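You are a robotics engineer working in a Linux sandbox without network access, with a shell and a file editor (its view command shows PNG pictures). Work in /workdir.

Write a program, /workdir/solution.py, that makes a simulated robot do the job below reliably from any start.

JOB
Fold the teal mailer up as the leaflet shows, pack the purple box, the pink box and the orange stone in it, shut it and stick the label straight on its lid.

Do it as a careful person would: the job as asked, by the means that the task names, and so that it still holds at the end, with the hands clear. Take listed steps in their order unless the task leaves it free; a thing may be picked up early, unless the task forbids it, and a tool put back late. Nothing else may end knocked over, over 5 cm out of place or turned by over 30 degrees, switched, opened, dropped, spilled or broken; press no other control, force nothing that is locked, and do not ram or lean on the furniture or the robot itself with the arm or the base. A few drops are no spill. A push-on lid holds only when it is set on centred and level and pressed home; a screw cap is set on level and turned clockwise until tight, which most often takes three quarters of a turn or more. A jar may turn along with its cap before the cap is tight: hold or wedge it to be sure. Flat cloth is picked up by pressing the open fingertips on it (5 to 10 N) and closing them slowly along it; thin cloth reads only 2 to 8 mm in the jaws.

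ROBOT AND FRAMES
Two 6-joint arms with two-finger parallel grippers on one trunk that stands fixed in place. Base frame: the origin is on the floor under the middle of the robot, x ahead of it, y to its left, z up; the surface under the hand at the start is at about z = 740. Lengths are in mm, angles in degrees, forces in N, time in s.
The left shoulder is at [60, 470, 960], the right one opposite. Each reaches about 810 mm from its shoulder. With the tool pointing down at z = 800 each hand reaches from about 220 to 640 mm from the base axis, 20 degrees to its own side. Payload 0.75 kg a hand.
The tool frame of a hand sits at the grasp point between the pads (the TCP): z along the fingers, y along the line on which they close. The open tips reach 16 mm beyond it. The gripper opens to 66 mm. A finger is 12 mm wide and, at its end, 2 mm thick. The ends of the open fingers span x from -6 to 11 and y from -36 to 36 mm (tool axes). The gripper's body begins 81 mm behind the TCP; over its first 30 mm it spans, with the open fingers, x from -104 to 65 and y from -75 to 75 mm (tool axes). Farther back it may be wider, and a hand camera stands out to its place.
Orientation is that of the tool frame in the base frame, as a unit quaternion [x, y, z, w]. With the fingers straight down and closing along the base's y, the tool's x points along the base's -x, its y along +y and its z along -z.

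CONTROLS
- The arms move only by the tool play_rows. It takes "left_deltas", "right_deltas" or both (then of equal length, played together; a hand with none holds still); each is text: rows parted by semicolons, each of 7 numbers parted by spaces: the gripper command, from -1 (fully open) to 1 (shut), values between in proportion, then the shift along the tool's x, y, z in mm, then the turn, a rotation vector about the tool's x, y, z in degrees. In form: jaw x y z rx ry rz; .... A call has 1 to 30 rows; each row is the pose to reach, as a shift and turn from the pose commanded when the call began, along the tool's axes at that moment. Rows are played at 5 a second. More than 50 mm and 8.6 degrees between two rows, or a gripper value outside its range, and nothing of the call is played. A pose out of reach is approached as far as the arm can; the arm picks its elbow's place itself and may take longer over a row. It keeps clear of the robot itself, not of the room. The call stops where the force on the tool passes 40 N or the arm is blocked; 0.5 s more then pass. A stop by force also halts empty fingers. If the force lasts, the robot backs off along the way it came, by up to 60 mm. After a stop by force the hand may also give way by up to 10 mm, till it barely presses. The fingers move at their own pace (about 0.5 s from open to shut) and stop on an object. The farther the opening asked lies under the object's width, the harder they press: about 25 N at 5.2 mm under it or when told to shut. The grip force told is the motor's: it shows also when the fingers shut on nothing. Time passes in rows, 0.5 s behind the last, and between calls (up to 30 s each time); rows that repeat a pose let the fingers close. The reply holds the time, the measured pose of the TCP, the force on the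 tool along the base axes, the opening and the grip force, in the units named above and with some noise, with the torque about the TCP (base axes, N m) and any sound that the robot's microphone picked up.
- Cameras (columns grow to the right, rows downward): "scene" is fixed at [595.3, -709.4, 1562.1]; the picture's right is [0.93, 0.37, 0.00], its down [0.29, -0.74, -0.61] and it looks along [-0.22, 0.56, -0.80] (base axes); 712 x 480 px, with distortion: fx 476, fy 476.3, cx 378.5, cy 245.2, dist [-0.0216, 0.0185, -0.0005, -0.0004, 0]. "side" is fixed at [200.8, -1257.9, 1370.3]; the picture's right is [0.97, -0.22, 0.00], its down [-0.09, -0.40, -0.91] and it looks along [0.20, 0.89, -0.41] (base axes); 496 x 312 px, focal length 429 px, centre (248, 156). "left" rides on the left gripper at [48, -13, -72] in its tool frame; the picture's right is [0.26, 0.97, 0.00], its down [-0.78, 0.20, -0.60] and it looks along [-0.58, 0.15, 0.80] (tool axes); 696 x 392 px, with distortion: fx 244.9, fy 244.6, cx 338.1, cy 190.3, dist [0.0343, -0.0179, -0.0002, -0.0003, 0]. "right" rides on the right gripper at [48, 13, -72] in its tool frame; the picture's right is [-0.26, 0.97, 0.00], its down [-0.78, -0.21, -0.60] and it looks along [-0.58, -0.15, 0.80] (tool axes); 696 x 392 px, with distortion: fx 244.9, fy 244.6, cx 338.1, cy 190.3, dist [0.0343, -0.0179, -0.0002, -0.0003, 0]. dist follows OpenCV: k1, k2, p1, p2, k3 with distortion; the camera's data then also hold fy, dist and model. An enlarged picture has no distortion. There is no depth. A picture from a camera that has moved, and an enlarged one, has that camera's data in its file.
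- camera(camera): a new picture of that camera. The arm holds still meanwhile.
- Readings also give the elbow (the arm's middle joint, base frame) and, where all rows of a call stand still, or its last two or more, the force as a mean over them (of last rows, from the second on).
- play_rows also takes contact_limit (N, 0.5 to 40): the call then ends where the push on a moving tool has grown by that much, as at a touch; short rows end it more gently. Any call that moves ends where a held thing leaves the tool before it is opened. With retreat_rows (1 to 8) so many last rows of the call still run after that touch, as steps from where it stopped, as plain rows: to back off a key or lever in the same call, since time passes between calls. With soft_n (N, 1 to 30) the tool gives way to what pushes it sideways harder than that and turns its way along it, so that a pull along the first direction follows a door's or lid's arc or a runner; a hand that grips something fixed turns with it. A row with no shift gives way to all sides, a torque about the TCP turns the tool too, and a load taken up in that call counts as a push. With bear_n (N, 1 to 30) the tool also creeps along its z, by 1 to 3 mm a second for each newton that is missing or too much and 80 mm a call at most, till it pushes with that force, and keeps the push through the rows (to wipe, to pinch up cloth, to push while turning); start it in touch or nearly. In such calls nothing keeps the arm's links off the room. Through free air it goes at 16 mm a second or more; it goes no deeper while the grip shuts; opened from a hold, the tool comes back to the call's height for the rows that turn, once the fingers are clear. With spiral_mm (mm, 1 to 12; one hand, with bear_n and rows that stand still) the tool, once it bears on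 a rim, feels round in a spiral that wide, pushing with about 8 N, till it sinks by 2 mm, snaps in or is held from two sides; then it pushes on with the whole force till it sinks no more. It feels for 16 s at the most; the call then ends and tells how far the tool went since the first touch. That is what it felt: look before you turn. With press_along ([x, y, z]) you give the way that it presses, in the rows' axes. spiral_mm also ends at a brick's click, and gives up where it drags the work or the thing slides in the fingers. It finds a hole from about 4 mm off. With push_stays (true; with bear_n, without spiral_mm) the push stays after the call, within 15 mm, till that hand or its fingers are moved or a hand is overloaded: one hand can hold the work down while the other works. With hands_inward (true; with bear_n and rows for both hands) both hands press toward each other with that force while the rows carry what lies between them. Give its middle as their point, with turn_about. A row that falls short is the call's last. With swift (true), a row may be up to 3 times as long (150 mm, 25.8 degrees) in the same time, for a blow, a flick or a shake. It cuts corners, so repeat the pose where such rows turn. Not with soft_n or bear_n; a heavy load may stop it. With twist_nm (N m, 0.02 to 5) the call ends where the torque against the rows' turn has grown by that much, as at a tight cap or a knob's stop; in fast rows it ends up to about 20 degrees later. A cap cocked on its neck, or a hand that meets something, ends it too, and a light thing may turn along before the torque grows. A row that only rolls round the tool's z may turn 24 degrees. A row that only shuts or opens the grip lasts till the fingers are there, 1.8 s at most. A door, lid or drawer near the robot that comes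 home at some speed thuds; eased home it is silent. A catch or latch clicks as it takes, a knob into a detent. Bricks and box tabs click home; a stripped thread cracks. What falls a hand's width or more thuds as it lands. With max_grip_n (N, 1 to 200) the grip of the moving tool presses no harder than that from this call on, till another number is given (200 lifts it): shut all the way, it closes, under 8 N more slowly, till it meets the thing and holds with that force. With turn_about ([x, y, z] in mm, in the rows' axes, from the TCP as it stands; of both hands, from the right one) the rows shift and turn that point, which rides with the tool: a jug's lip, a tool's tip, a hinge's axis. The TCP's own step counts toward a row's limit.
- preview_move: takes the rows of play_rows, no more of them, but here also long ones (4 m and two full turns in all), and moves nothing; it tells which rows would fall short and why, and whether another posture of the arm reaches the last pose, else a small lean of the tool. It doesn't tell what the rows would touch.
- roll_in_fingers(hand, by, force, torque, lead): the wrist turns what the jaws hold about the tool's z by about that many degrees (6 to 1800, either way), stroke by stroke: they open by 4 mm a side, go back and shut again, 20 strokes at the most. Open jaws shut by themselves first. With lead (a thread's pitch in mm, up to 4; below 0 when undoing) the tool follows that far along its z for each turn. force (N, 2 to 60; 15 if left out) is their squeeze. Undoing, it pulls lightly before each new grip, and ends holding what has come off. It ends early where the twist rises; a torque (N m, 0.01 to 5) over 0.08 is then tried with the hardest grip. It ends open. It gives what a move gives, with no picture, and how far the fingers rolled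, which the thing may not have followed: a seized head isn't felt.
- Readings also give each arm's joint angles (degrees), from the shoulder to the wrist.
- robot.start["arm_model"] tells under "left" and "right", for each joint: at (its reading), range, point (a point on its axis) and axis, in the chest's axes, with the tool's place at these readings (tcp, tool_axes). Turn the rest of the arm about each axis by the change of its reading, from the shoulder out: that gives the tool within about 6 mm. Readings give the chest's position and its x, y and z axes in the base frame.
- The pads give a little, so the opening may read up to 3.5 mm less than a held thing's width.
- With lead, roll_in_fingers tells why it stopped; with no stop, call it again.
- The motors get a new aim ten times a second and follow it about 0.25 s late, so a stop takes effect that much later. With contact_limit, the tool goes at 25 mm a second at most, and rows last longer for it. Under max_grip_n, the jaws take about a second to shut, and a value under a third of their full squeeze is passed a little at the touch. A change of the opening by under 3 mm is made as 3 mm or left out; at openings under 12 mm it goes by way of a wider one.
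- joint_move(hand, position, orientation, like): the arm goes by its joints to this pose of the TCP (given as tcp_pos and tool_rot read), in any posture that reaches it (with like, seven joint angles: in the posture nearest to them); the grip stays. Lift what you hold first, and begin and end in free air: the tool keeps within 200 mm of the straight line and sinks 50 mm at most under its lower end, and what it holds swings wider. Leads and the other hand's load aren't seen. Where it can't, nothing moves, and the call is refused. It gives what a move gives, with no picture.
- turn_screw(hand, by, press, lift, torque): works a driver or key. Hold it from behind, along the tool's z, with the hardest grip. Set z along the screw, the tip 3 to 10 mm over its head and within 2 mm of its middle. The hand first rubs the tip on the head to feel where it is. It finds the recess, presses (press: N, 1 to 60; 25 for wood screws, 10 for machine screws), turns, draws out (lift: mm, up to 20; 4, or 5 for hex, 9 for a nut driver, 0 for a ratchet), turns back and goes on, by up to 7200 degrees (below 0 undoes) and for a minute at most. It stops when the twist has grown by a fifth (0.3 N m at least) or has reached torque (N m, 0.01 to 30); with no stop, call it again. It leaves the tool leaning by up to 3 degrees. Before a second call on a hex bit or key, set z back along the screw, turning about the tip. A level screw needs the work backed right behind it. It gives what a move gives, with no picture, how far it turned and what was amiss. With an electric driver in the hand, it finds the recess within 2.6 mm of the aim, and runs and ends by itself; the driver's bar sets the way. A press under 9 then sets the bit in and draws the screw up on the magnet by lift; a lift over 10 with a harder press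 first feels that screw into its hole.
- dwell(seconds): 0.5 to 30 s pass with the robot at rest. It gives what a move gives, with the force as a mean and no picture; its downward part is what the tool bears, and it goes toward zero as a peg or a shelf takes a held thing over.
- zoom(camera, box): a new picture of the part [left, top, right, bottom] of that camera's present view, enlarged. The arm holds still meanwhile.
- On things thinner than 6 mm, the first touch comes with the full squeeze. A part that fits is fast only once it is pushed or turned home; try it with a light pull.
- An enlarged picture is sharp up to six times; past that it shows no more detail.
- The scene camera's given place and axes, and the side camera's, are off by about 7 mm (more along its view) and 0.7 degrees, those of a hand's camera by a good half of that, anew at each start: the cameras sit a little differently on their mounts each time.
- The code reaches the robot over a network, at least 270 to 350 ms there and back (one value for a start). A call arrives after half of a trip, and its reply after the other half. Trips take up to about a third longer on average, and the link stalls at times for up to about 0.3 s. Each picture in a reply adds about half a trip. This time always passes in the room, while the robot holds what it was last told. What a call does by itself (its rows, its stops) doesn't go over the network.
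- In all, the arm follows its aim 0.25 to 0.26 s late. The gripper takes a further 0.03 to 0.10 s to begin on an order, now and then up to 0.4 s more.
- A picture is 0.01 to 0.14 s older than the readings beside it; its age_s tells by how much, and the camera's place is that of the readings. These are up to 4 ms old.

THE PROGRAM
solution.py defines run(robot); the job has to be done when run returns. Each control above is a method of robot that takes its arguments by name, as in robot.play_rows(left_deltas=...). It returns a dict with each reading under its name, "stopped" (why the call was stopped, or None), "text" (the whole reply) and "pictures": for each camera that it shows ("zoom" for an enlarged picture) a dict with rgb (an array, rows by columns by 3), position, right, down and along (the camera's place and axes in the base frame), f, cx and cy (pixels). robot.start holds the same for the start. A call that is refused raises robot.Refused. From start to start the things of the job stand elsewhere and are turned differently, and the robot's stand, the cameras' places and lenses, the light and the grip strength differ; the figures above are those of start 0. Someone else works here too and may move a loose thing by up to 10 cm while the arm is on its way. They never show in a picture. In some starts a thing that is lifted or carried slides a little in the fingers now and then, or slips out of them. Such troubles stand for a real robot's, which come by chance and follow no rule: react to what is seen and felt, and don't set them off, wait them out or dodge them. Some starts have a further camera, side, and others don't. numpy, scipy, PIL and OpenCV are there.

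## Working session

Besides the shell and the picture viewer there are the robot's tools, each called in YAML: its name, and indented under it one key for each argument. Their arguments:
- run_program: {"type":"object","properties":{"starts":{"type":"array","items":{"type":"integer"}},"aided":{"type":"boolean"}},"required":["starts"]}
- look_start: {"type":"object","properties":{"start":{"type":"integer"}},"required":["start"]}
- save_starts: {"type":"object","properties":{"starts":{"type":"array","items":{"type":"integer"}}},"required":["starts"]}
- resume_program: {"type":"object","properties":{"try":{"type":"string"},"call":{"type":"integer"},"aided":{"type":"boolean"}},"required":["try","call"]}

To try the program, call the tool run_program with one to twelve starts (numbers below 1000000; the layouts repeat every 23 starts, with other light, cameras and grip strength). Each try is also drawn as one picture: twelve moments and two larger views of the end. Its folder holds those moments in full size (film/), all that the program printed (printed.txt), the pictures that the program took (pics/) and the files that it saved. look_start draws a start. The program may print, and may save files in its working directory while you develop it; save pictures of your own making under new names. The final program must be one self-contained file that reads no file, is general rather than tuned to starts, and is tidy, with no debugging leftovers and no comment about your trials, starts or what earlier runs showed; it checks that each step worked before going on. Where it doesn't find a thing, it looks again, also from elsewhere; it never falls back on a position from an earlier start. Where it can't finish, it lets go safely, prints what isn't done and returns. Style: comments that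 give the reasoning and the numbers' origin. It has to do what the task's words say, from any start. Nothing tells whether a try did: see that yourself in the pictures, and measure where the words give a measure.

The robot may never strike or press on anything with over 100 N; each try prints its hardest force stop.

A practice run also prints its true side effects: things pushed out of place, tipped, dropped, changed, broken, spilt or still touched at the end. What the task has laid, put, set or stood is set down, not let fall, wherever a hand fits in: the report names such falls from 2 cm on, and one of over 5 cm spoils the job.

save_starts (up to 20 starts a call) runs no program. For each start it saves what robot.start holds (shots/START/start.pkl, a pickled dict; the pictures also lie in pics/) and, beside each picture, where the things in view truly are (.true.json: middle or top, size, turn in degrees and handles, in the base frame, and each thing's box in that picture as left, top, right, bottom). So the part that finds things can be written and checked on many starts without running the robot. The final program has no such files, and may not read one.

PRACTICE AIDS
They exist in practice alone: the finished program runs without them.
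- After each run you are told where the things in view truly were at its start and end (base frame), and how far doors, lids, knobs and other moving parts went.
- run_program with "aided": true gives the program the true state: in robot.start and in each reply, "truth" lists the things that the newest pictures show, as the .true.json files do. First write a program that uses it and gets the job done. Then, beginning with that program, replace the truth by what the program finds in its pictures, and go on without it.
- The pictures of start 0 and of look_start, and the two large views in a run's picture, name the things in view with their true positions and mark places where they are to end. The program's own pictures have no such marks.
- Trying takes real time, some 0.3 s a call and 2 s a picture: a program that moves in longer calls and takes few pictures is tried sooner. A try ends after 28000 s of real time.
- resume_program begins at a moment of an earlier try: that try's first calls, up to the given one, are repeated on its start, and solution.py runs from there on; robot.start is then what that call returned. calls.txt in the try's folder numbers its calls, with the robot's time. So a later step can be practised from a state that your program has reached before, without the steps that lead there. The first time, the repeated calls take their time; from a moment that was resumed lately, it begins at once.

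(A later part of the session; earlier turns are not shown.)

View /workdir/m.png

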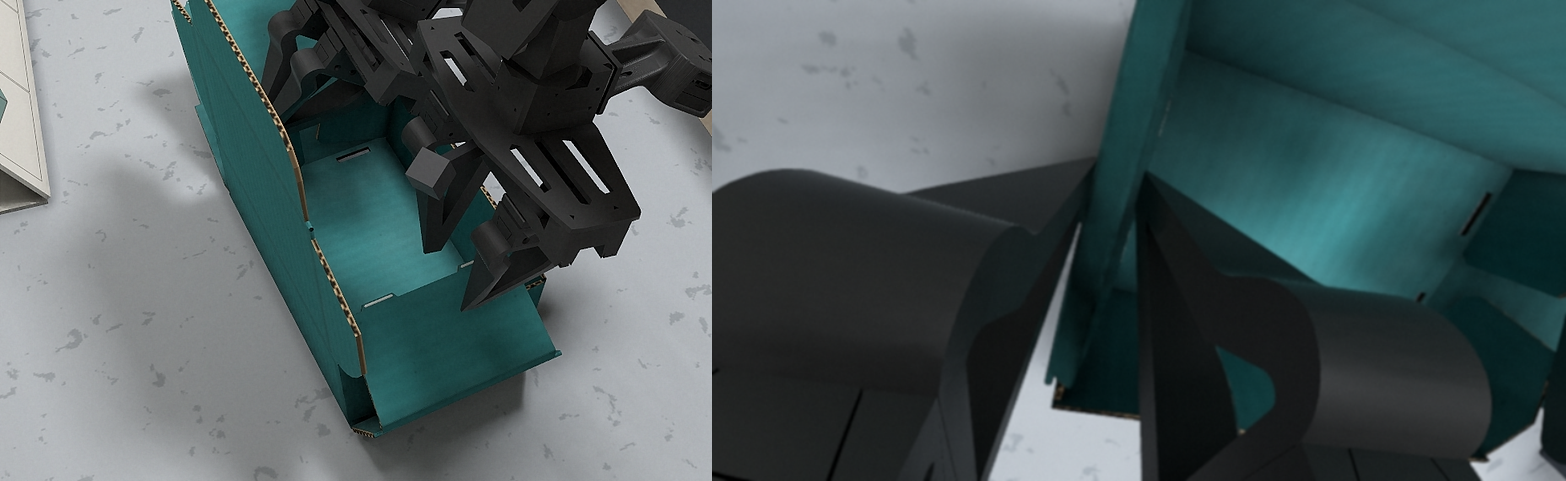

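```bash
cd /workdir; ls; wc -l src/*.py; cat src/a_base.py
```

```text
L
build.py
dev
dry.py
lay.py
m.png
mont.py
off.py
pics
runs
shots
solution.py
src
start0
t.py
t1.py
t10.py
t11.py
t12.py
t13.py
t14.py
t15.py
t2.py
t3.py
t4.py
t5.py
t6.py
t7.py
t8.py
t9.py
truths.pkl
x.py
x2.py
  351 src/a_base.py
  275 src/b_see.py
  150 src/c_cal.py
  184 src/d_shape.py
  369 src/e_fold.py
  128 src/z_dev.py
 1457 total
import cv2
import numpy as np
from scipy.optimize import least_squares
from scipy.spatial import ConvexHull
from scipy.spatial.transform import Rotation

TABLE = 740.0
SIDES = ("left", "right")
UP = np.array([0.0, 0.0, 1.0])


class GiveUp(Exception):
    """A step could not be done, even after trying again."""


# ---------------------------------------------------------------- geometry

def vec(*v):
    return np.array(v, float)


def unit(v):
    v = np.asarray(v, float)
    return v / (np.linalg.norm(v) + 1e-12)


def cross(a, b):
    return np.array([a[1] * b[2] - a[2] * b[1], a[2] * b[0] - a[0] * b[2], a[0] * b[1] - a[1] * b[0]])


def sind(a):
    return np.sin(np.radians(a))


def cosd(a):
    return np.cos(np.radians(a))


def wrap(a, period=360.0):
    return (a + period / 2) % period - period / 2


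def turned(v):
    """Rotation matrix of a rotation vector in degrees."""
    return cv2.Rodrigues(np.radians(np.asarray(v, float)))[0]


def turn_of(R):
    """Rotation vector, in degrees, of a rotation matrix."""
    return Rotation.from_matrix(R).as_rotvec(degrees=True)


def about_z(a):
    return turned([0, 0, a])


def nearest_rotation(M):
    u, _, v = np.linalg.svd(M)
    return u @ v


def tool_axes(z, y):
    """Tool orientation with the fingers along z that close as nearly along y as they can."""
    z = unit(z)
    y = unit(np.asarray(y, float) - z * np.dot(y, z))
    return np.column_stack([cross(y, z), y, z])


def jaw_for(opening):
    return float(np.clip(1 - opening / 33.0, -1, 1))


# ---------------------------------------------------------------- arms

TIP = vec(2.3, 0, 16)            # the middle of the fingertips' ends in the tool frame
JOINTS = [0, 1, 3, 4, 5, 6]      # of the seven angles that are read, the third is a dummy

# What lies between the motors' readings and the true hand, and how large it may be (one sigma):
# joint zeros, play taken up by the load, play taken up by the last motion, the arm's foot
# (shift, turn), and the camera's seat on the hand (shift, turn).
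ZERO, LOAD_PLAY, MOVE_PLAY, FOOT, SEAT = slice(0, 6), slice(6, 12), slice(12, 18), slice(18, 24), slice(24, 30)
ERROR_SIGMA = vec(1.5, 1.5, 1.5, 2.5, 3, 3, 0.01, 0.01, 0.01, 0.4, 0.4, 0.4, 0.3, 0.1, 0.1, 0.2, 0.2, 0.2,
                  10, 10, 10, 0.3, 0.3, 0.5, 4, 4, 4, 0.4, 0.4, 0.4)


# How hard each joint pushes per radian that it is held off its command (N m), from the force readings.
STIFFNESS = vec(60, 270, 260, 20, 70, 20)
# A joint comes to rest this many degrees off its command: SAG for each N m of the arm's weight on it, and
# FRICTION, with 0.06 more for each N m, against its last motion. Fitted to readings after free moves.
SAG = vec(0, 0.134, 0.135, 0.7, 0.4, 0)
FRICTION = vec(0.11, 0.3, 0.25, 0.13, 0.22, 0.17)


class Arm:
    """One arm's kinematics, its calibration, and what was last commanded and read."""

    def __init__(self, side, start):
        self.side = side
        self.sign = 1 if side == "left" else -1
        model = start["arm_model"][side]
        chest = np.array(start["chest position"], float)
        self.home = np.array(model["at"], float)[JOINTS]
        self.points = np.array(model["point"], float)[JOINTS] + chest
        self.axes = np.array([unit(a) for a in np.array(model["axis"], float)[JOINTS]])
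        self.limits = np.array(model["range"], float)[JOINTS] + [3, -3]
        self.home_tcp = np.array(model["tcp"], float) + chest
        self.home_axes = nearest_rotation(np.array(model["tool_axes"], float).T)
        self.error = np.zeros(30)
        self.way = np.zeros(6)                   # the direction in which each joint last moved
        self.extra_lead = np.zeros((2, 6))       # learnt on top of sag and friction, moving down and moving up
        self.q = self.home.copy()
        self.take(start)
        self.command = (self.tcp, self.tcp_axes)
        self.q_command = self.q.copy()
        self.q_aim = self.q.copy()
        self.jaw = jaw_for(self.opening)
        self.lens = vec(48.2, -12.8 * self.sign, -72.3)      # the hand camera in the tool frame
        self.lens_axes = nearest_rotation(np.array([[0.2564, -0.7758, -0.5765], [0.9665, 0.2058, 0.153], [0, -0.5965, 0.8026]]))
        if side == "right":
            self.lens_axes = np.diag([1, -1, 1]) @ self.lens_axes @ np.diag([-1, 1, 1])

    def chain(self, q):
        """TCP, tool axes, and each joint's point and axis."""
        R, t = np.eye(3), np.zeros(3)
        points, axes = np.empty((6, 3)), np.empty((6, 3))
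        for i in range(6):
            points[i], axes[i] = R @ self.points[i] + t, R @ self.axes[i]
            R = R @ turned(self.axes[i] * (q[i] - self.home[i]))
            t = points[i] - R @ self.points[i]
        return R @ self.home_tcp + t, R @ self.home_axes, points, axes

    def load_signs(self, q):
        """Which way the hand's weight pushes each joint (a soft sign of its torque)."""
        tcp, R, points, axes = self.chain(q)
        centre = tcp - 110 * R[:, 2] - 10 * R[:, 0]
        return np.tanh((np.cross(centre - points, -UP) * axes).sum(1) / 12)

    def lead(self, q, way):
        """How far the command has to lie beyond the joint angles q, for joints that move this way."""
        tcp, R, points, axes = self.chain(q)
        # Upper arm, forearm and hand: the last joint that carries each, its weight in N, and its middle.
        parts = ((1, 8, (points[1] + points[2]) / 2), (2, 8, (points[2] + points[4]) / 2), (5, 10, tcp - R @ vec(10, 0, 110)))
        torque = sum((np.cross(middle - points, -UP) * axes).sum(1) * weight / 1000 * (np.arange(6) <= last) for last, weight, middle in parts)
        return way * (FRICTION + 0.06 * np.abs(torque)) - SAG * torque + np.where(way > 0, self.extra_lead[1], self.extra_lead[0])

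    def true_pose(self, q, error=None, way=None, load=None):
        e = self.error if error is None else error
        way = self.way if way is None else way
        load = self.load_signs(q) if load is None else load
        tcp, R = self.chain(q + e[ZERO] + e[LOAD_PLAY] * load - e[MOVE_PLAY] * way)[:2]
        foot = turned(e[FOOT][3:])
        return self.points[0] + foot @ (tcp - self.points[0]) + e[FOOT][:3], foot @ R

    def solve(self, tcp, R, q):
        """Joint angles near q at which the readings would give this pose, and the miss in mm."""
        q = np.array(q, float)
        for _ in range(40):
            t, Q, points, axes = self.chain(q)
            miss = np.r_[tcp - t, 200 * cv2.Rodrigues(R @ Q.T)[0].ravel()]
            if np.abs(miss).max() < 0.05:
                break
            J = np.vstack([np.cross(axes, t - points).T, 200 * axes.T])
            step = np.degrees(np.linalg.solve(J.T @ J + 20 * np.eye(6), J.T @ miss))
            before, q = q, np.clip(q + step * min(1, 20 / np.abs(step).max()), *self.limits.T)
            if np.abs(q - before).max() < 0.002:
                break
        return q, float(np.linalg.norm(miss))

    def solve_true(self, tcp, R, q):
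        """Readings near q at which the hand truly has this pose."""
        e = self.error
        foot = turned(e[FOOT][3:])
        tcp = self.points[0] + foot.T @ (tcp - e[FOOT][:3] - self.points[0])
        q, miss = self.solve(tcp, foot.T @ R, q + e[ZERO])
        return q - e[ZERO] - e[LOAD_PLAY] * self.load_signs(q), miss

    def take(self, reply):
        side = self.side
        self.tcp = np.array(reply[side + "_tcp_pos"], float)
        self.tcp_axes = Rotation.from_quat(reply[side + "_tool_rot"]).as_matrix()
        self.force = np.array(reply[side + "_ft_force"], float)
        self.opening = float(reply[side + "_opening"])
        # The pose is read more finely than the joint angles are.
        q = self.solve(self.tcp, self.tcp_axes, np.array(reply[side + "_joint angles"], float)[JOINTS])[0]
        self.way = np.clip(self.way + (q - self.q) / 0.3 * (np.abs(q - self.q) > 0.06), -1, 1)
        self.q = q

    def camera_pose(self, q, error=None, way=None, load=None):
        seat = (self.error if error is None else error)[SEAT]
        tcp, R = self.true_pose(q, error, way, load)
        return tcp + R @ (self.lens + seat[:3]), R @ turned(seat[3:]) @ self.lens_axes

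    def tip(self):
        """Where the point between the fingertips truly is, and the tool's axes."""
        tcp, R = self.true_pose(self.q)
        return tcp + R @ TIP, R

    def aim(self):
        """Where the fingertips were last sent."""
        tcp, R = self.true_pose(self.q_aim, way=np.zeros(6))
        return tcp + R @ TIP, R

    def posture(self, tip, R, q=None):
        return self.solve_true(tip - R @ TIP, R, self.q if q is None else q)

    def postures(self, stations):
        """Joint angles for many stations at once, in closed form, and the room (mm) left to the arm's limits.

        The shoulder, elbow and wrist bend in one upright plane, and the wrist's three axes meet in a point."""
        tcp, R0, (_, shoulder, elbow, _, wrist, _), _ = self.chain(vec(0, 0, 90, 0, 0, 0))
        a, b = np.linalg.norm(elbow - shoulder), np.linalg.norm(wrist - elbow)
        crook = np.arctan2(*(elbow - shoulder)[::2])
        R = np.array([s[1] for s in stations])
        x, y, h = (np.array([s[0] for s in stations]) - R @ (TIP + R0.T @ (tcp - wrist)) - self.error[FOOT][:3] - shoulder).T
        span = np.sqrt(x * x + y * y + h * h)
        bend = np.arccos(np.clip((span ** 2 - a * a - b * b) / (2 * a * b), -1, 1))
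        heading, upper = np.arctan2(y, x), np.arctan2(np.hypot(x, y), h) - np.arctan2(b * np.sin(bend), a + b * np.cos(bend))
        forearm = Rotation.from_euler("ZY", np.c_[heading, upper + bend - np.pi / 2])
        hand = (forearm.inv() * Rotation.from_matrix(R @ R0.T)).as_euler("XYX")
        mirror = vec(-self.sign, 1, 1, -self.sign, 1, -self.sign)
        q = np.degrees(np.c_[heading, upper - crook, bend + crook, hand]) * mirror - self.error[ZERO]
        # A degree at a joint counts as 3 mm. The wrist must stay bent, or its two rolling joints would spin.
        room = 3 * np.minimum(np.minimum(q - self.limits[:, 0], self.limits[:, 1] - q)[:, [0, 1, 3, 4, 5]].min(1), q[:, 4] - 10)
        return q, np.minimum(room, np.minimum(a + b - 4 - span, span - 170))

    def compliance(self, q):
        """How far the tip moves (mm) and the tool turns (degrees) for each newton on the tip."""
        tcp, R, points, axes = self.chain(q)
        lever = np.cross(axes, tcp + R @ TIP - points)
        bend = lever / 1000 / STIFFNESS[:, None]
        return lever.T @ bend, np.degrees(axes.T @ bend)

    def pushing(self, station, force):
        """The station to aim at so that the tips, held back at this one, push with the force."""
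        shift, turn = self.compliance(self.posture(*station[:2], self.q_aim)[0])
        return (station[0] + shift @ force, turned(turn @ force) @ station[1]) + tuple(station[2:])


class Rig:
    """The robot, moved in true fingertip poses."""

    def __init__(self, robot):
        self.robot = robot
        self.arms = {side: Arm(side, robot.start) for side in SIDES}
        self.reply = robot.start

    def call(self, name, **arguments):
        self.reply = getattr(self.robot, name)(**arguments)
        if "left_tcp_pos" in self.reply:
            for arm in self.arms.values():
                arm.take(self.reply)
        return self.reply

    def joint_path(self, arm, stations, step, turn):
        """Joint angles and jaw, row by row, through stations (tip, axes[, jaw]) on straight lines."""
        (tip, R), q, jaw, rows = arm.aim(), arm.q_aim, arm.jaw, []
        for station in stations:
            goal, Q = np.asarray(station[0], float), station[1]
            jaw = station[2] if len(station) > 2 else jaw
            swing = turn_of(R.T @ Q)
            n = max(1, int(np.ceil(max(np.linalg.norm(goal - tip) / step, np.linalg.norm(swing) / turn) - 0.01)))
            for f in np.arange(1, n + 1) / n:
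                q, miss = arm.posture(tip + (goal - tip) * f, R @ turned(swing * f), q)
                if miss > 6:
                    raise GiveUp(f"the {arm.side} hand cannot reach {np.round(goal)}")
                rows.append((q, jaw))
            tip, R = goal, Q
        return rows

    def move(self, left=None, right=None, step=30.0, turn=6.0, settle=0, **options):
        """Lead the fingertips through stations. Returns False where the robot stopped short."""
        paths = {side: self.joint_path(self.arms[side], stations, step, turn)
                 for side, stations in zip(SIDES, (left, right)) if stations}
        done = self.play(paths, **options)
        for _ in range(settle if done else 0):
            off = {side: [path[-1]] for side, path in paths.items() if self.lag(side) > 1.2}
            if not off:
                break
            done = self.play(off, from_reading=True)
        return done

    def lag(self, side):
        arm = self.arms[side]
        return float(np.linalg.norm(arm.tip()[0] - arm.aim()[0]))

    def play(self, paths, from_reading=False, free=True, **options):
        """Play joint paths, leading each joint by what its friction will cost."""
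        count = max(len(path) for path in paths.values())
        commands, ways = {}, {}
        for side, path in paths.items():
            arm = self.arms[side]
            path = path + [path[-1]] * (count - len(path))
            last = arm.q - arm.error[MOVE_PLAY] * arm.way if from_reading else arm.q_aim
            lead, way, run = arm.q_command - last, np.zeros(6), np.zeros(6)
            commands[side] = []
            for q, jaw in path:
                change = q - last
                moving = np.abs(change) > 0.06
                run = np.where(moving, np.where(np.sign(change) == way, run, 0) + np.abs(change), run)
                way = np.where(moving, np.sign(change), way)
                last = np.where(moving, q, last)
                lead = np.where(moving, arm.lead(q, way) + arm.error[MOVE_PLAY] * way, lead)
                commands[side].append((q, last + lead, jaw))
            ways[side] = way * (run > 1.5)
        rows = self.within_limits(commands)
        for first in range(0, len(next(iter(rows.values()))), 30):
            if not self.send({side: r[first:first + 30] for side, r in rows.items()}, options):
                return False
        for side, way in ways.items() if free else ():
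            arm = self.arms[side]
            surprise = np.clip(arm.q_command - arm.q - arm.lead(arm.q, way), -0.5, 0.5)
            arm.extra_lead += 0.12 * surprise * np.array([way < 0, way > 0])
        return True

    def within_limits(self, commands):
        """Rows as (aim, command, jaw, TCP, axes), split where a step would pass 50 mm or 8.6 degrees."""
        rows = {side: [] for side in commands}
        before = {side: (self.arms[side].q_aim, self.arms[side].q_command) + self.arms[side].command for side in commands}
        for k in range(len(next(iter(commands.values())))):
            parts = 1
            for side in commands:
                tcp, R = self.arms[side].chain(commands[side][k][1])[:2]
                parts = max(parts, np.linalg.norm(tcp - before[side][2]) / 44,
                            np.linalg.norm(turn_of(before[side][3].T @ R)) / 7.6)
            parts = int(np.ceil(parts))
            for side in commands:
                aim, command, jaw = commands[side][k]
                old_aim, old, old_tcp, old_R = before[side]
                tcp, R = self.arms[side].chain(command)[:2]
                for f in np.arange(1, parts + 1) / parts:
                    rows[side].append((old_aim + f * (aim - old_aim), old + f * (command - old), jaw,
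                                       old_tcp + f * (tcp - old_tcp), old_R @ turned(f * turn_of(old_R.T @ R))))
                before[side] = (aim, command, tcp, R)
        return rows

    def send(self, rows, options):
        texts = {}
        for side, part in rows.items():
            tcp, R = self.arms[side].command
            texts[side + "_deltas"] = "; ".join(
                " ".join(f"{v:.3f}" for v in np.r_[jaw, R.T @ (p - tcp), turn_of(R.T @ Q)]) for _, _, jaw, p, Q in part)
        reply = self.call("play_rows", **texts, **options)
        short = bool(reply["stopped"]) or "out of reach" in reply["text"]
        for side, part in rows.items():
            arm = self.arms[side]
            arm.q_aim, arm.q_command, arm.jaw = part[-1][:3]
            arm.command = part[-1][3:]
            if short:
                # The robot has set its command back to about where the tool is.
                arm.command, arm.q_command, arm.q_aim = (arm.tcp, arm.tcp_axes), arm.q.copy(), arm.q.copy()
        return not short
```

```bash
cd /workdir; cat src/b_see.py
```

```text
# ---------------------------------------------------------------- pictures

class View:
    """A picture with its camera. p and R (right, down, along) are the best known true pose."""

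    def __init__(self, picture):
        self.rgb = np.asarray(picture["rgb"])[..., :3]
        self.p = np.array(picture["position"], float)
        self.R = nearest_rotation(np.column_stack([picture["right"], picture["down"], picture["along"]]).astype(float))
        self.f = vec(picture["f"], picture.get("fy", picture["f"]))
        self.centre = vec(picture["cx"], picture["cy"]) - 0.5
        self.dist = np.array(picture.get("dist", np.zeros(5)), float)
        smooth = cv2.GaussianBlur(self.rgb.astype(np.float32), (0, 0), 0.6)
        red, green, blue = smooth[..., 0], smooth[..., 1], smooth[..., 2]
        # The card has half as much red as green and blue, under any of the lights; greys give 0.
        self.teal = (0.7 * green + 0.3 * blue - red) / (green + red + 30)
        self.bright = smooth.max(2)
        self.red = red

    def project(self, points, p=None, R=None):
        local = (points - (self.p if p is None else p)) @ (self.R if R is None else R)
        depth = np.maximum(local[..., 2], 1e-3)
        x, y = local[..., 0] / depth, local[..., 1] / depth
        k1, k2, p1, p2, k3 = self.dist
        r = np.minimum(x * x + y * y, 3.2)       # beyond the picture's corners the polynomial folds back
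        gain = 1 + r * (k1 + r * (k2 + r * k3))
        return np.stack([x * gain + 2 * p1 * x * y + p2 * (r + 2 * x * x),
                         y * gain + p1 * (r + 2 * y * y) + 2 * p2 * x * y], -1) * self.f + self.centre

    def rays(self, pixels):
        K = np.array([[self.f[0], 0, self.centre[0]], [0, self.f[1], self.centre[1]], [0, 0, 1]])
        flat = cv2.undistortPoints(np.asarray(pixels, float).reshape(-1, 1, 2), K, self.dist)[:, 0]
        return np.c_[flat, np.ones(len(flat))] @ self.R.T

    def on_plane(self, pixels, z):
        rays = self.rays(pixels)
        return self.p + rays * ((z - self.p[2]) / np.minimum(rays[:, 2:], -1e-3))


def sample(image, pixels):
    """Bilinear lookup; NaN outside the picture."""
    pixels = np.clip(pixels, -1e4, 1e4).astype(np.float32)
    shape = pixels.shape[:-1]
    if pixels.size == 0:
        return np.zeros(shape + image.shape[2:], np.float32)
    grid = pixels if pixels.ndim == 3 else pixels.reshape(-1, 1, 2)
    found = cv2.remap(image.astype(np.float32, copy=False), grid, None, cv2.INTER_LINEAR, borderValue=(np.nan,) * 4)
    return found.reshape(shape + image.shape[2:])


# ---------------------------------------------------------------- the mailer

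# The blank in its own frame: origin in the middle of the floor panel, X to the right along the
# box, Y towards the lid. Measured on rectified pictures of the flat card, which is 3 mm thick.
CARD = 3.0
HALF_X, HALF_Y, WALL = 93.3, 52.6, 58.0


def mirrored(half):
    return half + [(-x, y) for x, y in half[::-1] if x]


def panels():
    """name: (parent, a point on its crease, the way from the crease into the panel, outline)."""
    made = {
        "floor": (None, (0, 0), (0, 1), mirrored([(HALF_X, -HALF_Y), (HALF_X, HALF_Y)])),
        "front": ("floor", (0, -HALF_Y), (0, -1), mirrored([(0, -100), (7, -103), (10, -110), (91, -110), (91, -HALF_Y)])),
        "back": ("floor", (0, HALF_Y), (0, 1), mirrored([(91, HALF_Y), (91, 111.5)])),
        "lid": ("back", (0, 110.7), (0, 1), mirrored([(83, 111.5), (83, 213)])),
        "flap": ("lid", (0, 211.7), (0, 1), mirrored([(78, 213), (78, 240), (76, 250), (71, 257.5), (63, 262.5), (54, 264)])),
    }
    ear = [(91, 55), (135, 55), (139.5, 59), (139.5, 93), (114, 108), (91, 108.5)]
    for s, tag in ((-1, "L"), (1, "R")):
        for name, parent, crease, outline in (
                ("front ear", "front", 90.0, [(x, -y) for x, y in ear]),
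                ("back ear", "back", 90.0, ear),
                ("wing", "lid", 82.0, [(83, 113), (100, 118.5), (110, 126.5), (120, 139), (132, 157), (132, 189), (83, 205)]),
                ("outer", "floor", HALF_X, [(HALF_X, -54), (152.5, -54), (152.5, 54), (HALF_X, 54)]),
                ("top", "outer " + tag, 151.3, [(152.5, -50), (158.2, -49.7), (158.2, 49.7), (152.5, 50)]),
                ("inner", "top " + tag, 158.2, [(158.2, -49.7), (215.2, -46.7), (215.2, 46.7), (158.2, 49.7)])):
            made[f"{name} {tag}"] = (parent, (s * crease, 0), (s, 0), [(s * x, y) for x, y in outline])
    return {name: (parent, vec(*at, 0), vec(*way, 0), np.array(outline, float))
            for name, (parent, at, way, outline) in made.items()}


PANELS = panels()


def rim_samples():
    """Points every 4 mm round each panel: panel name, point, outward normal, and whether the edge is cut."""
    found = {}
    for name, (_, _, _, outline) in PANELS.items():
        turn = np.sign(cv2.contourArea(outline.astype(np.float32), True))
        points, normals = [], []
        for a, b in zip(outline, np.roll(outline, -1, 0)):
            length = np.linalg.norm(b - a)
            if length >= 7:
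                along = (b - a) / length
                for t in np.linspace(2.5, length - 2.5, max(1, int(length / 4))):
                    points.append(np.r_[a + along * t, 0])
                    normals.append(vec(along[1], -along[0], 0) * turn)
        found[name] = np.array(points), np.array(normals)
    return found


RIMS = rim_samples()


class Mailer:
    """Where the mailer lies and how far each crease is folded."""

    def __init__(self, x, y, yaw, angles=None):
        self.x, self.y, self.yaw = x, y, yaw
        self.angles = dict(angles or {name: 0.0 for name in PANELS if name != "floor"})

    def copy(self, **changes):
        made = Mailer(self.x, self.y, self.yaw, self.angles)
        made.__dict__.update(changes)
        return made

    def folded(self, angles):
        return Mailer(self.x, self.y, self.yaw, {**self.angles, **angles})

    @property
    def axes(self):
        return about_z(self.yaw)

    def at(self, x, y, z):
        """A point of the box's frame (z above the table) in the robot's frame."""
        return self.axes @ vec(x, y, z) + vec(self.x, self.y, TABLE)

    def local(self, point):
        return (np.asarray(point, float) - vec(self.x, self.y, TABLE)) @ self.axes

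    def frames(self):
        """For each panel the rotation and shift that take the flat blank's mid-plane to its place."""
        frames = {"floor": (self.axes, vec(self.x, self.y, TABLE + CARD / 2))}
        for name, (parent, crease, way, _) in PANELS.items():
            if parent:
                R, t = frames[parent]
                fold = turned(cross(way, UP) * self.angles[name])
                frames[name] = (R @ fold, t + R @ (crease - fold @ crease))
        return frames

    def on(self, name, x, y, z=0.0):
        """Where the blank's point (x, y) on this panel is, z off its mid-plane towards the inner face."""
        R, t = self.frames()[name]
        return R @ vec(x, y, z) + t


def inside(outline, points):
    """Which of the 2D points lie in the polygon."""
    a, b = outline, np.roll(outline, -1, 0)
    x, y = points[:, :1], points[:, 1:2]
    straddles = (a[:, 1] > y) != (b[:, 1] > y)
    with np.errstate(divide="ignore", invalid="ignore"):
        beyond = x < a[:, 0] + (y - a[:, 1]) * (b[:, 0] - a[:, 0]) / (b[:, 1] - a[:, 1])
    return (straddles & beyond).sum(1) % 2 == 1


def card_along(frames, eye, points):
    """How far along the ray from the eye through each point (1 = the point) the first panel lies."""
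    first = np.full(len(points), np.inf)
    for name, (R, t) in frames.items():
        origin, rays = (eye - t) @ R, (points - eye) @ R
        outline = PANELS[name][3]
        for face in (-CARD / 2, CARD / 2):
            with np.errstate(divide="ignore", invalid="ignore"):
                reach = (face - origin[2]) / rays[:, 2]
            hits = origin[:2] + rays[:, :2] * reach[:, None]
            near = np.flatnonzero((reach > 0) & (reach < first) & (hits > outline.min(0)).all(1) & (hits < outline.max(0)).all(1))
            near = near[inside(outline, hits[near])]
            first[near] = reach[near]
    return first


def outline_points(mailer, view, p, R):
    """The points of the card's faces that lie on its outline in this view.

    Returns their panel's name, their place on the blank, their pixels and the outline's normal there."""
    frames = mailer.frames()
    names, spots, points, normals, tangents = [], [], [], [], []
    for name, (Q, t) in frames.items():
        rim, out = RIMS[name]
        rim = rim + UP * CARD / 2 * np.sign((p - t) @ Q[:, 2])
        names += [name] * len(rim)
        spots.append(rim)
        points.append(rim @ Q.T + t)
        normals.append(out @ Q.T)
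        tangents.append(np.cross(out, UP) @ Q.T)
    names, spots, points, normals, tangents = np.array(names), *map(np.vstack, (spots, points, normals, tangents))
    pixels = view.project(points, p, R)
    height, width = view.teal.shape
    keep = ((points - p) @ R[:, 2] > 25) & (pixels > 4).all(1) & (pixels < (width - 5, height - 5)).all(1)
    names, spots, points, normals, tangents, pixels = (a[keep] for a in (names, spots, points, normals, tangents, pixels))
    sight = points - p
    sight /= np.linalg.norm(sight, axis=1)[:, None]
    side = np.cross(tangents, sight)
    side /= np.linalg.norm(side, axis=1)[:, None] + 1e-9
    facing = (side * normals).sum(1)
    side *= np.sign(facing)[:, None]
    keep = (np.abs(facing) > 0.15) & np.isinf(card_along(frames, p, points + 4 * side))
    along = view.project(points + 0.5 * tangents, p, R) - pixels
    across = np.c_[along[:, 1], -along[:, 0]] / (np.linalg.norm(along, axis=1)[:, None] + 1e-9)
    across *= np.sign((across * (view.project(points + 0.5 * side, p, R) - pixels)).sum(1))[:, None]
    return names[keep], spots[keep], pixels[keep], across[keep]


def teal_edges(view, pixels, across, reach):
    """Along each normal the nearest strong step from teal to something that is not the (black) robot."""
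    steps = np.arange(-reach - 4, reach + 4.1, 0.5)
    line = pixels[:, None] + across[:, None] * steps[None, :, None]
    teal, red = sample(view.teal, line), sample(view.red, line)
    drop = np.nan_to_num(teal[:, 6:-10] - teal[:, 10:-6])
    clean = (teal[:, 2:-14] > 0.13) & (teal[:, 14:-2] < 0.08) & (red[:, 16:] > 62)
    rank = np.where(clean, drop * (1 - 0.4 * np.abs(steps[8:-8]) / reach), 0)
    best, rows = rank.argmax(1), np.arange(len(pixels))
    window = np.clip(best[:, None] + np.arange(-3, 4), 0, drop.shape[1] - 1)
    weight = np.maximum(drop[rows[:, None], window], 0) ** 2 + 1e-9
    offset = (weight * steps[8:-8][window]).sum(1) / weight.sum(1)
    return pixels + across * offset[:, None], rank[rows, best] > 0.05


def fit_mailer(mailer, views, loose, camera_sigma, reaches=(24, 14, 8, 5, 3, 3)):
    """Fit the mailer's outline to the views.

    loose maps "x", "y", "yaw" and crease names to how far each may be off (one sigma); each camera may be
    off by camera_sigma (mm, degrees). Returns the fitted mailer, the cameras' poses, and details of the fit."""
    keys = list(loose)
    sigma = np.r_[[loose[k] for k in keys], np.tile(np.repeat(camera_sigma, 3), len(views))]
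    x = np.zeros(len(sigma))

    def state(x):
        made = mailer.copy()
        for key, change in zip(keys, x):
            if key in made.angles:
                made.angles[key] += change
            else:
                setattr(made, key, getattr(made, key) + change)
        shifts = x[len(keys):].reshape(-1, 6)
        return made, [(v.p + d[:3], turned(d[3:]) @ v.R) for v, d in zip(views, shifts)]

    def misses(x, matches):
        made, poses = state(x)
        frames = made.frames()
        out = []
        for view, pose, (groups, spots, target, across) in zip(views, poses, matches):
            points = np.empty_like(spots)
            for name, rows in groups.items():
                points[rows] = spots[rows] @ frames[name][0].T + frames[name][1]
            out.append(((view.project(points, *pose) - target) * across).sum(1))
        return np.concatenate(out)

    for reach in reaches:
        made, poses = state(x)
        matches, expected = [], 0
        for view, pose in zip(views, poses):
            names, spots, pixels, across = outline_points(made, view, *pose)
            target, seen = teal_edges(view, pixels, across, reach)
            expected += int((sample(view.red, pixels + 3 * across) > 62).sum() + (sample(view.teal, pixels + 3 * across) > 0.13).sum())
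            groups = {name: np.flatnonzero(names[seen] == name) for name in set(names[seen])}
            matches.append((groups, spots[seen], target[seen], across[seen]))
        scale = max(0.7, reach / 5)
        for _ in range(2):
            miss = misses(x, matches)
            J = np.column_stack([(misses(x + d, matches) - miss) / 0.02 for d in 0.02 * np.eye(len(x))])
            # Neighbouring points err alike, so a point counts as much as a pixel error of twice the scale.
            weight = 1 / (1 + (miss / scale) ** 2) / (2 * scale) ** 2
            information = (J.T * weight) @ J
            x = x - np.linalg.solve(information + np.diag(sigma ** -2.0), (J.T * weight) @ miss + x / sigma ** 2)
    good = int((np.abs(misses(x, matches)) < 1.5).sum())
    spread = np.sqrt(np.diag(np.linalg.inv(information + np.diag(sigma ** -2.0))))
    return (*state(x), dict(good=good, share=good / max(expected, 1), information=information, spread=dict(zip(keys, spread))))
```

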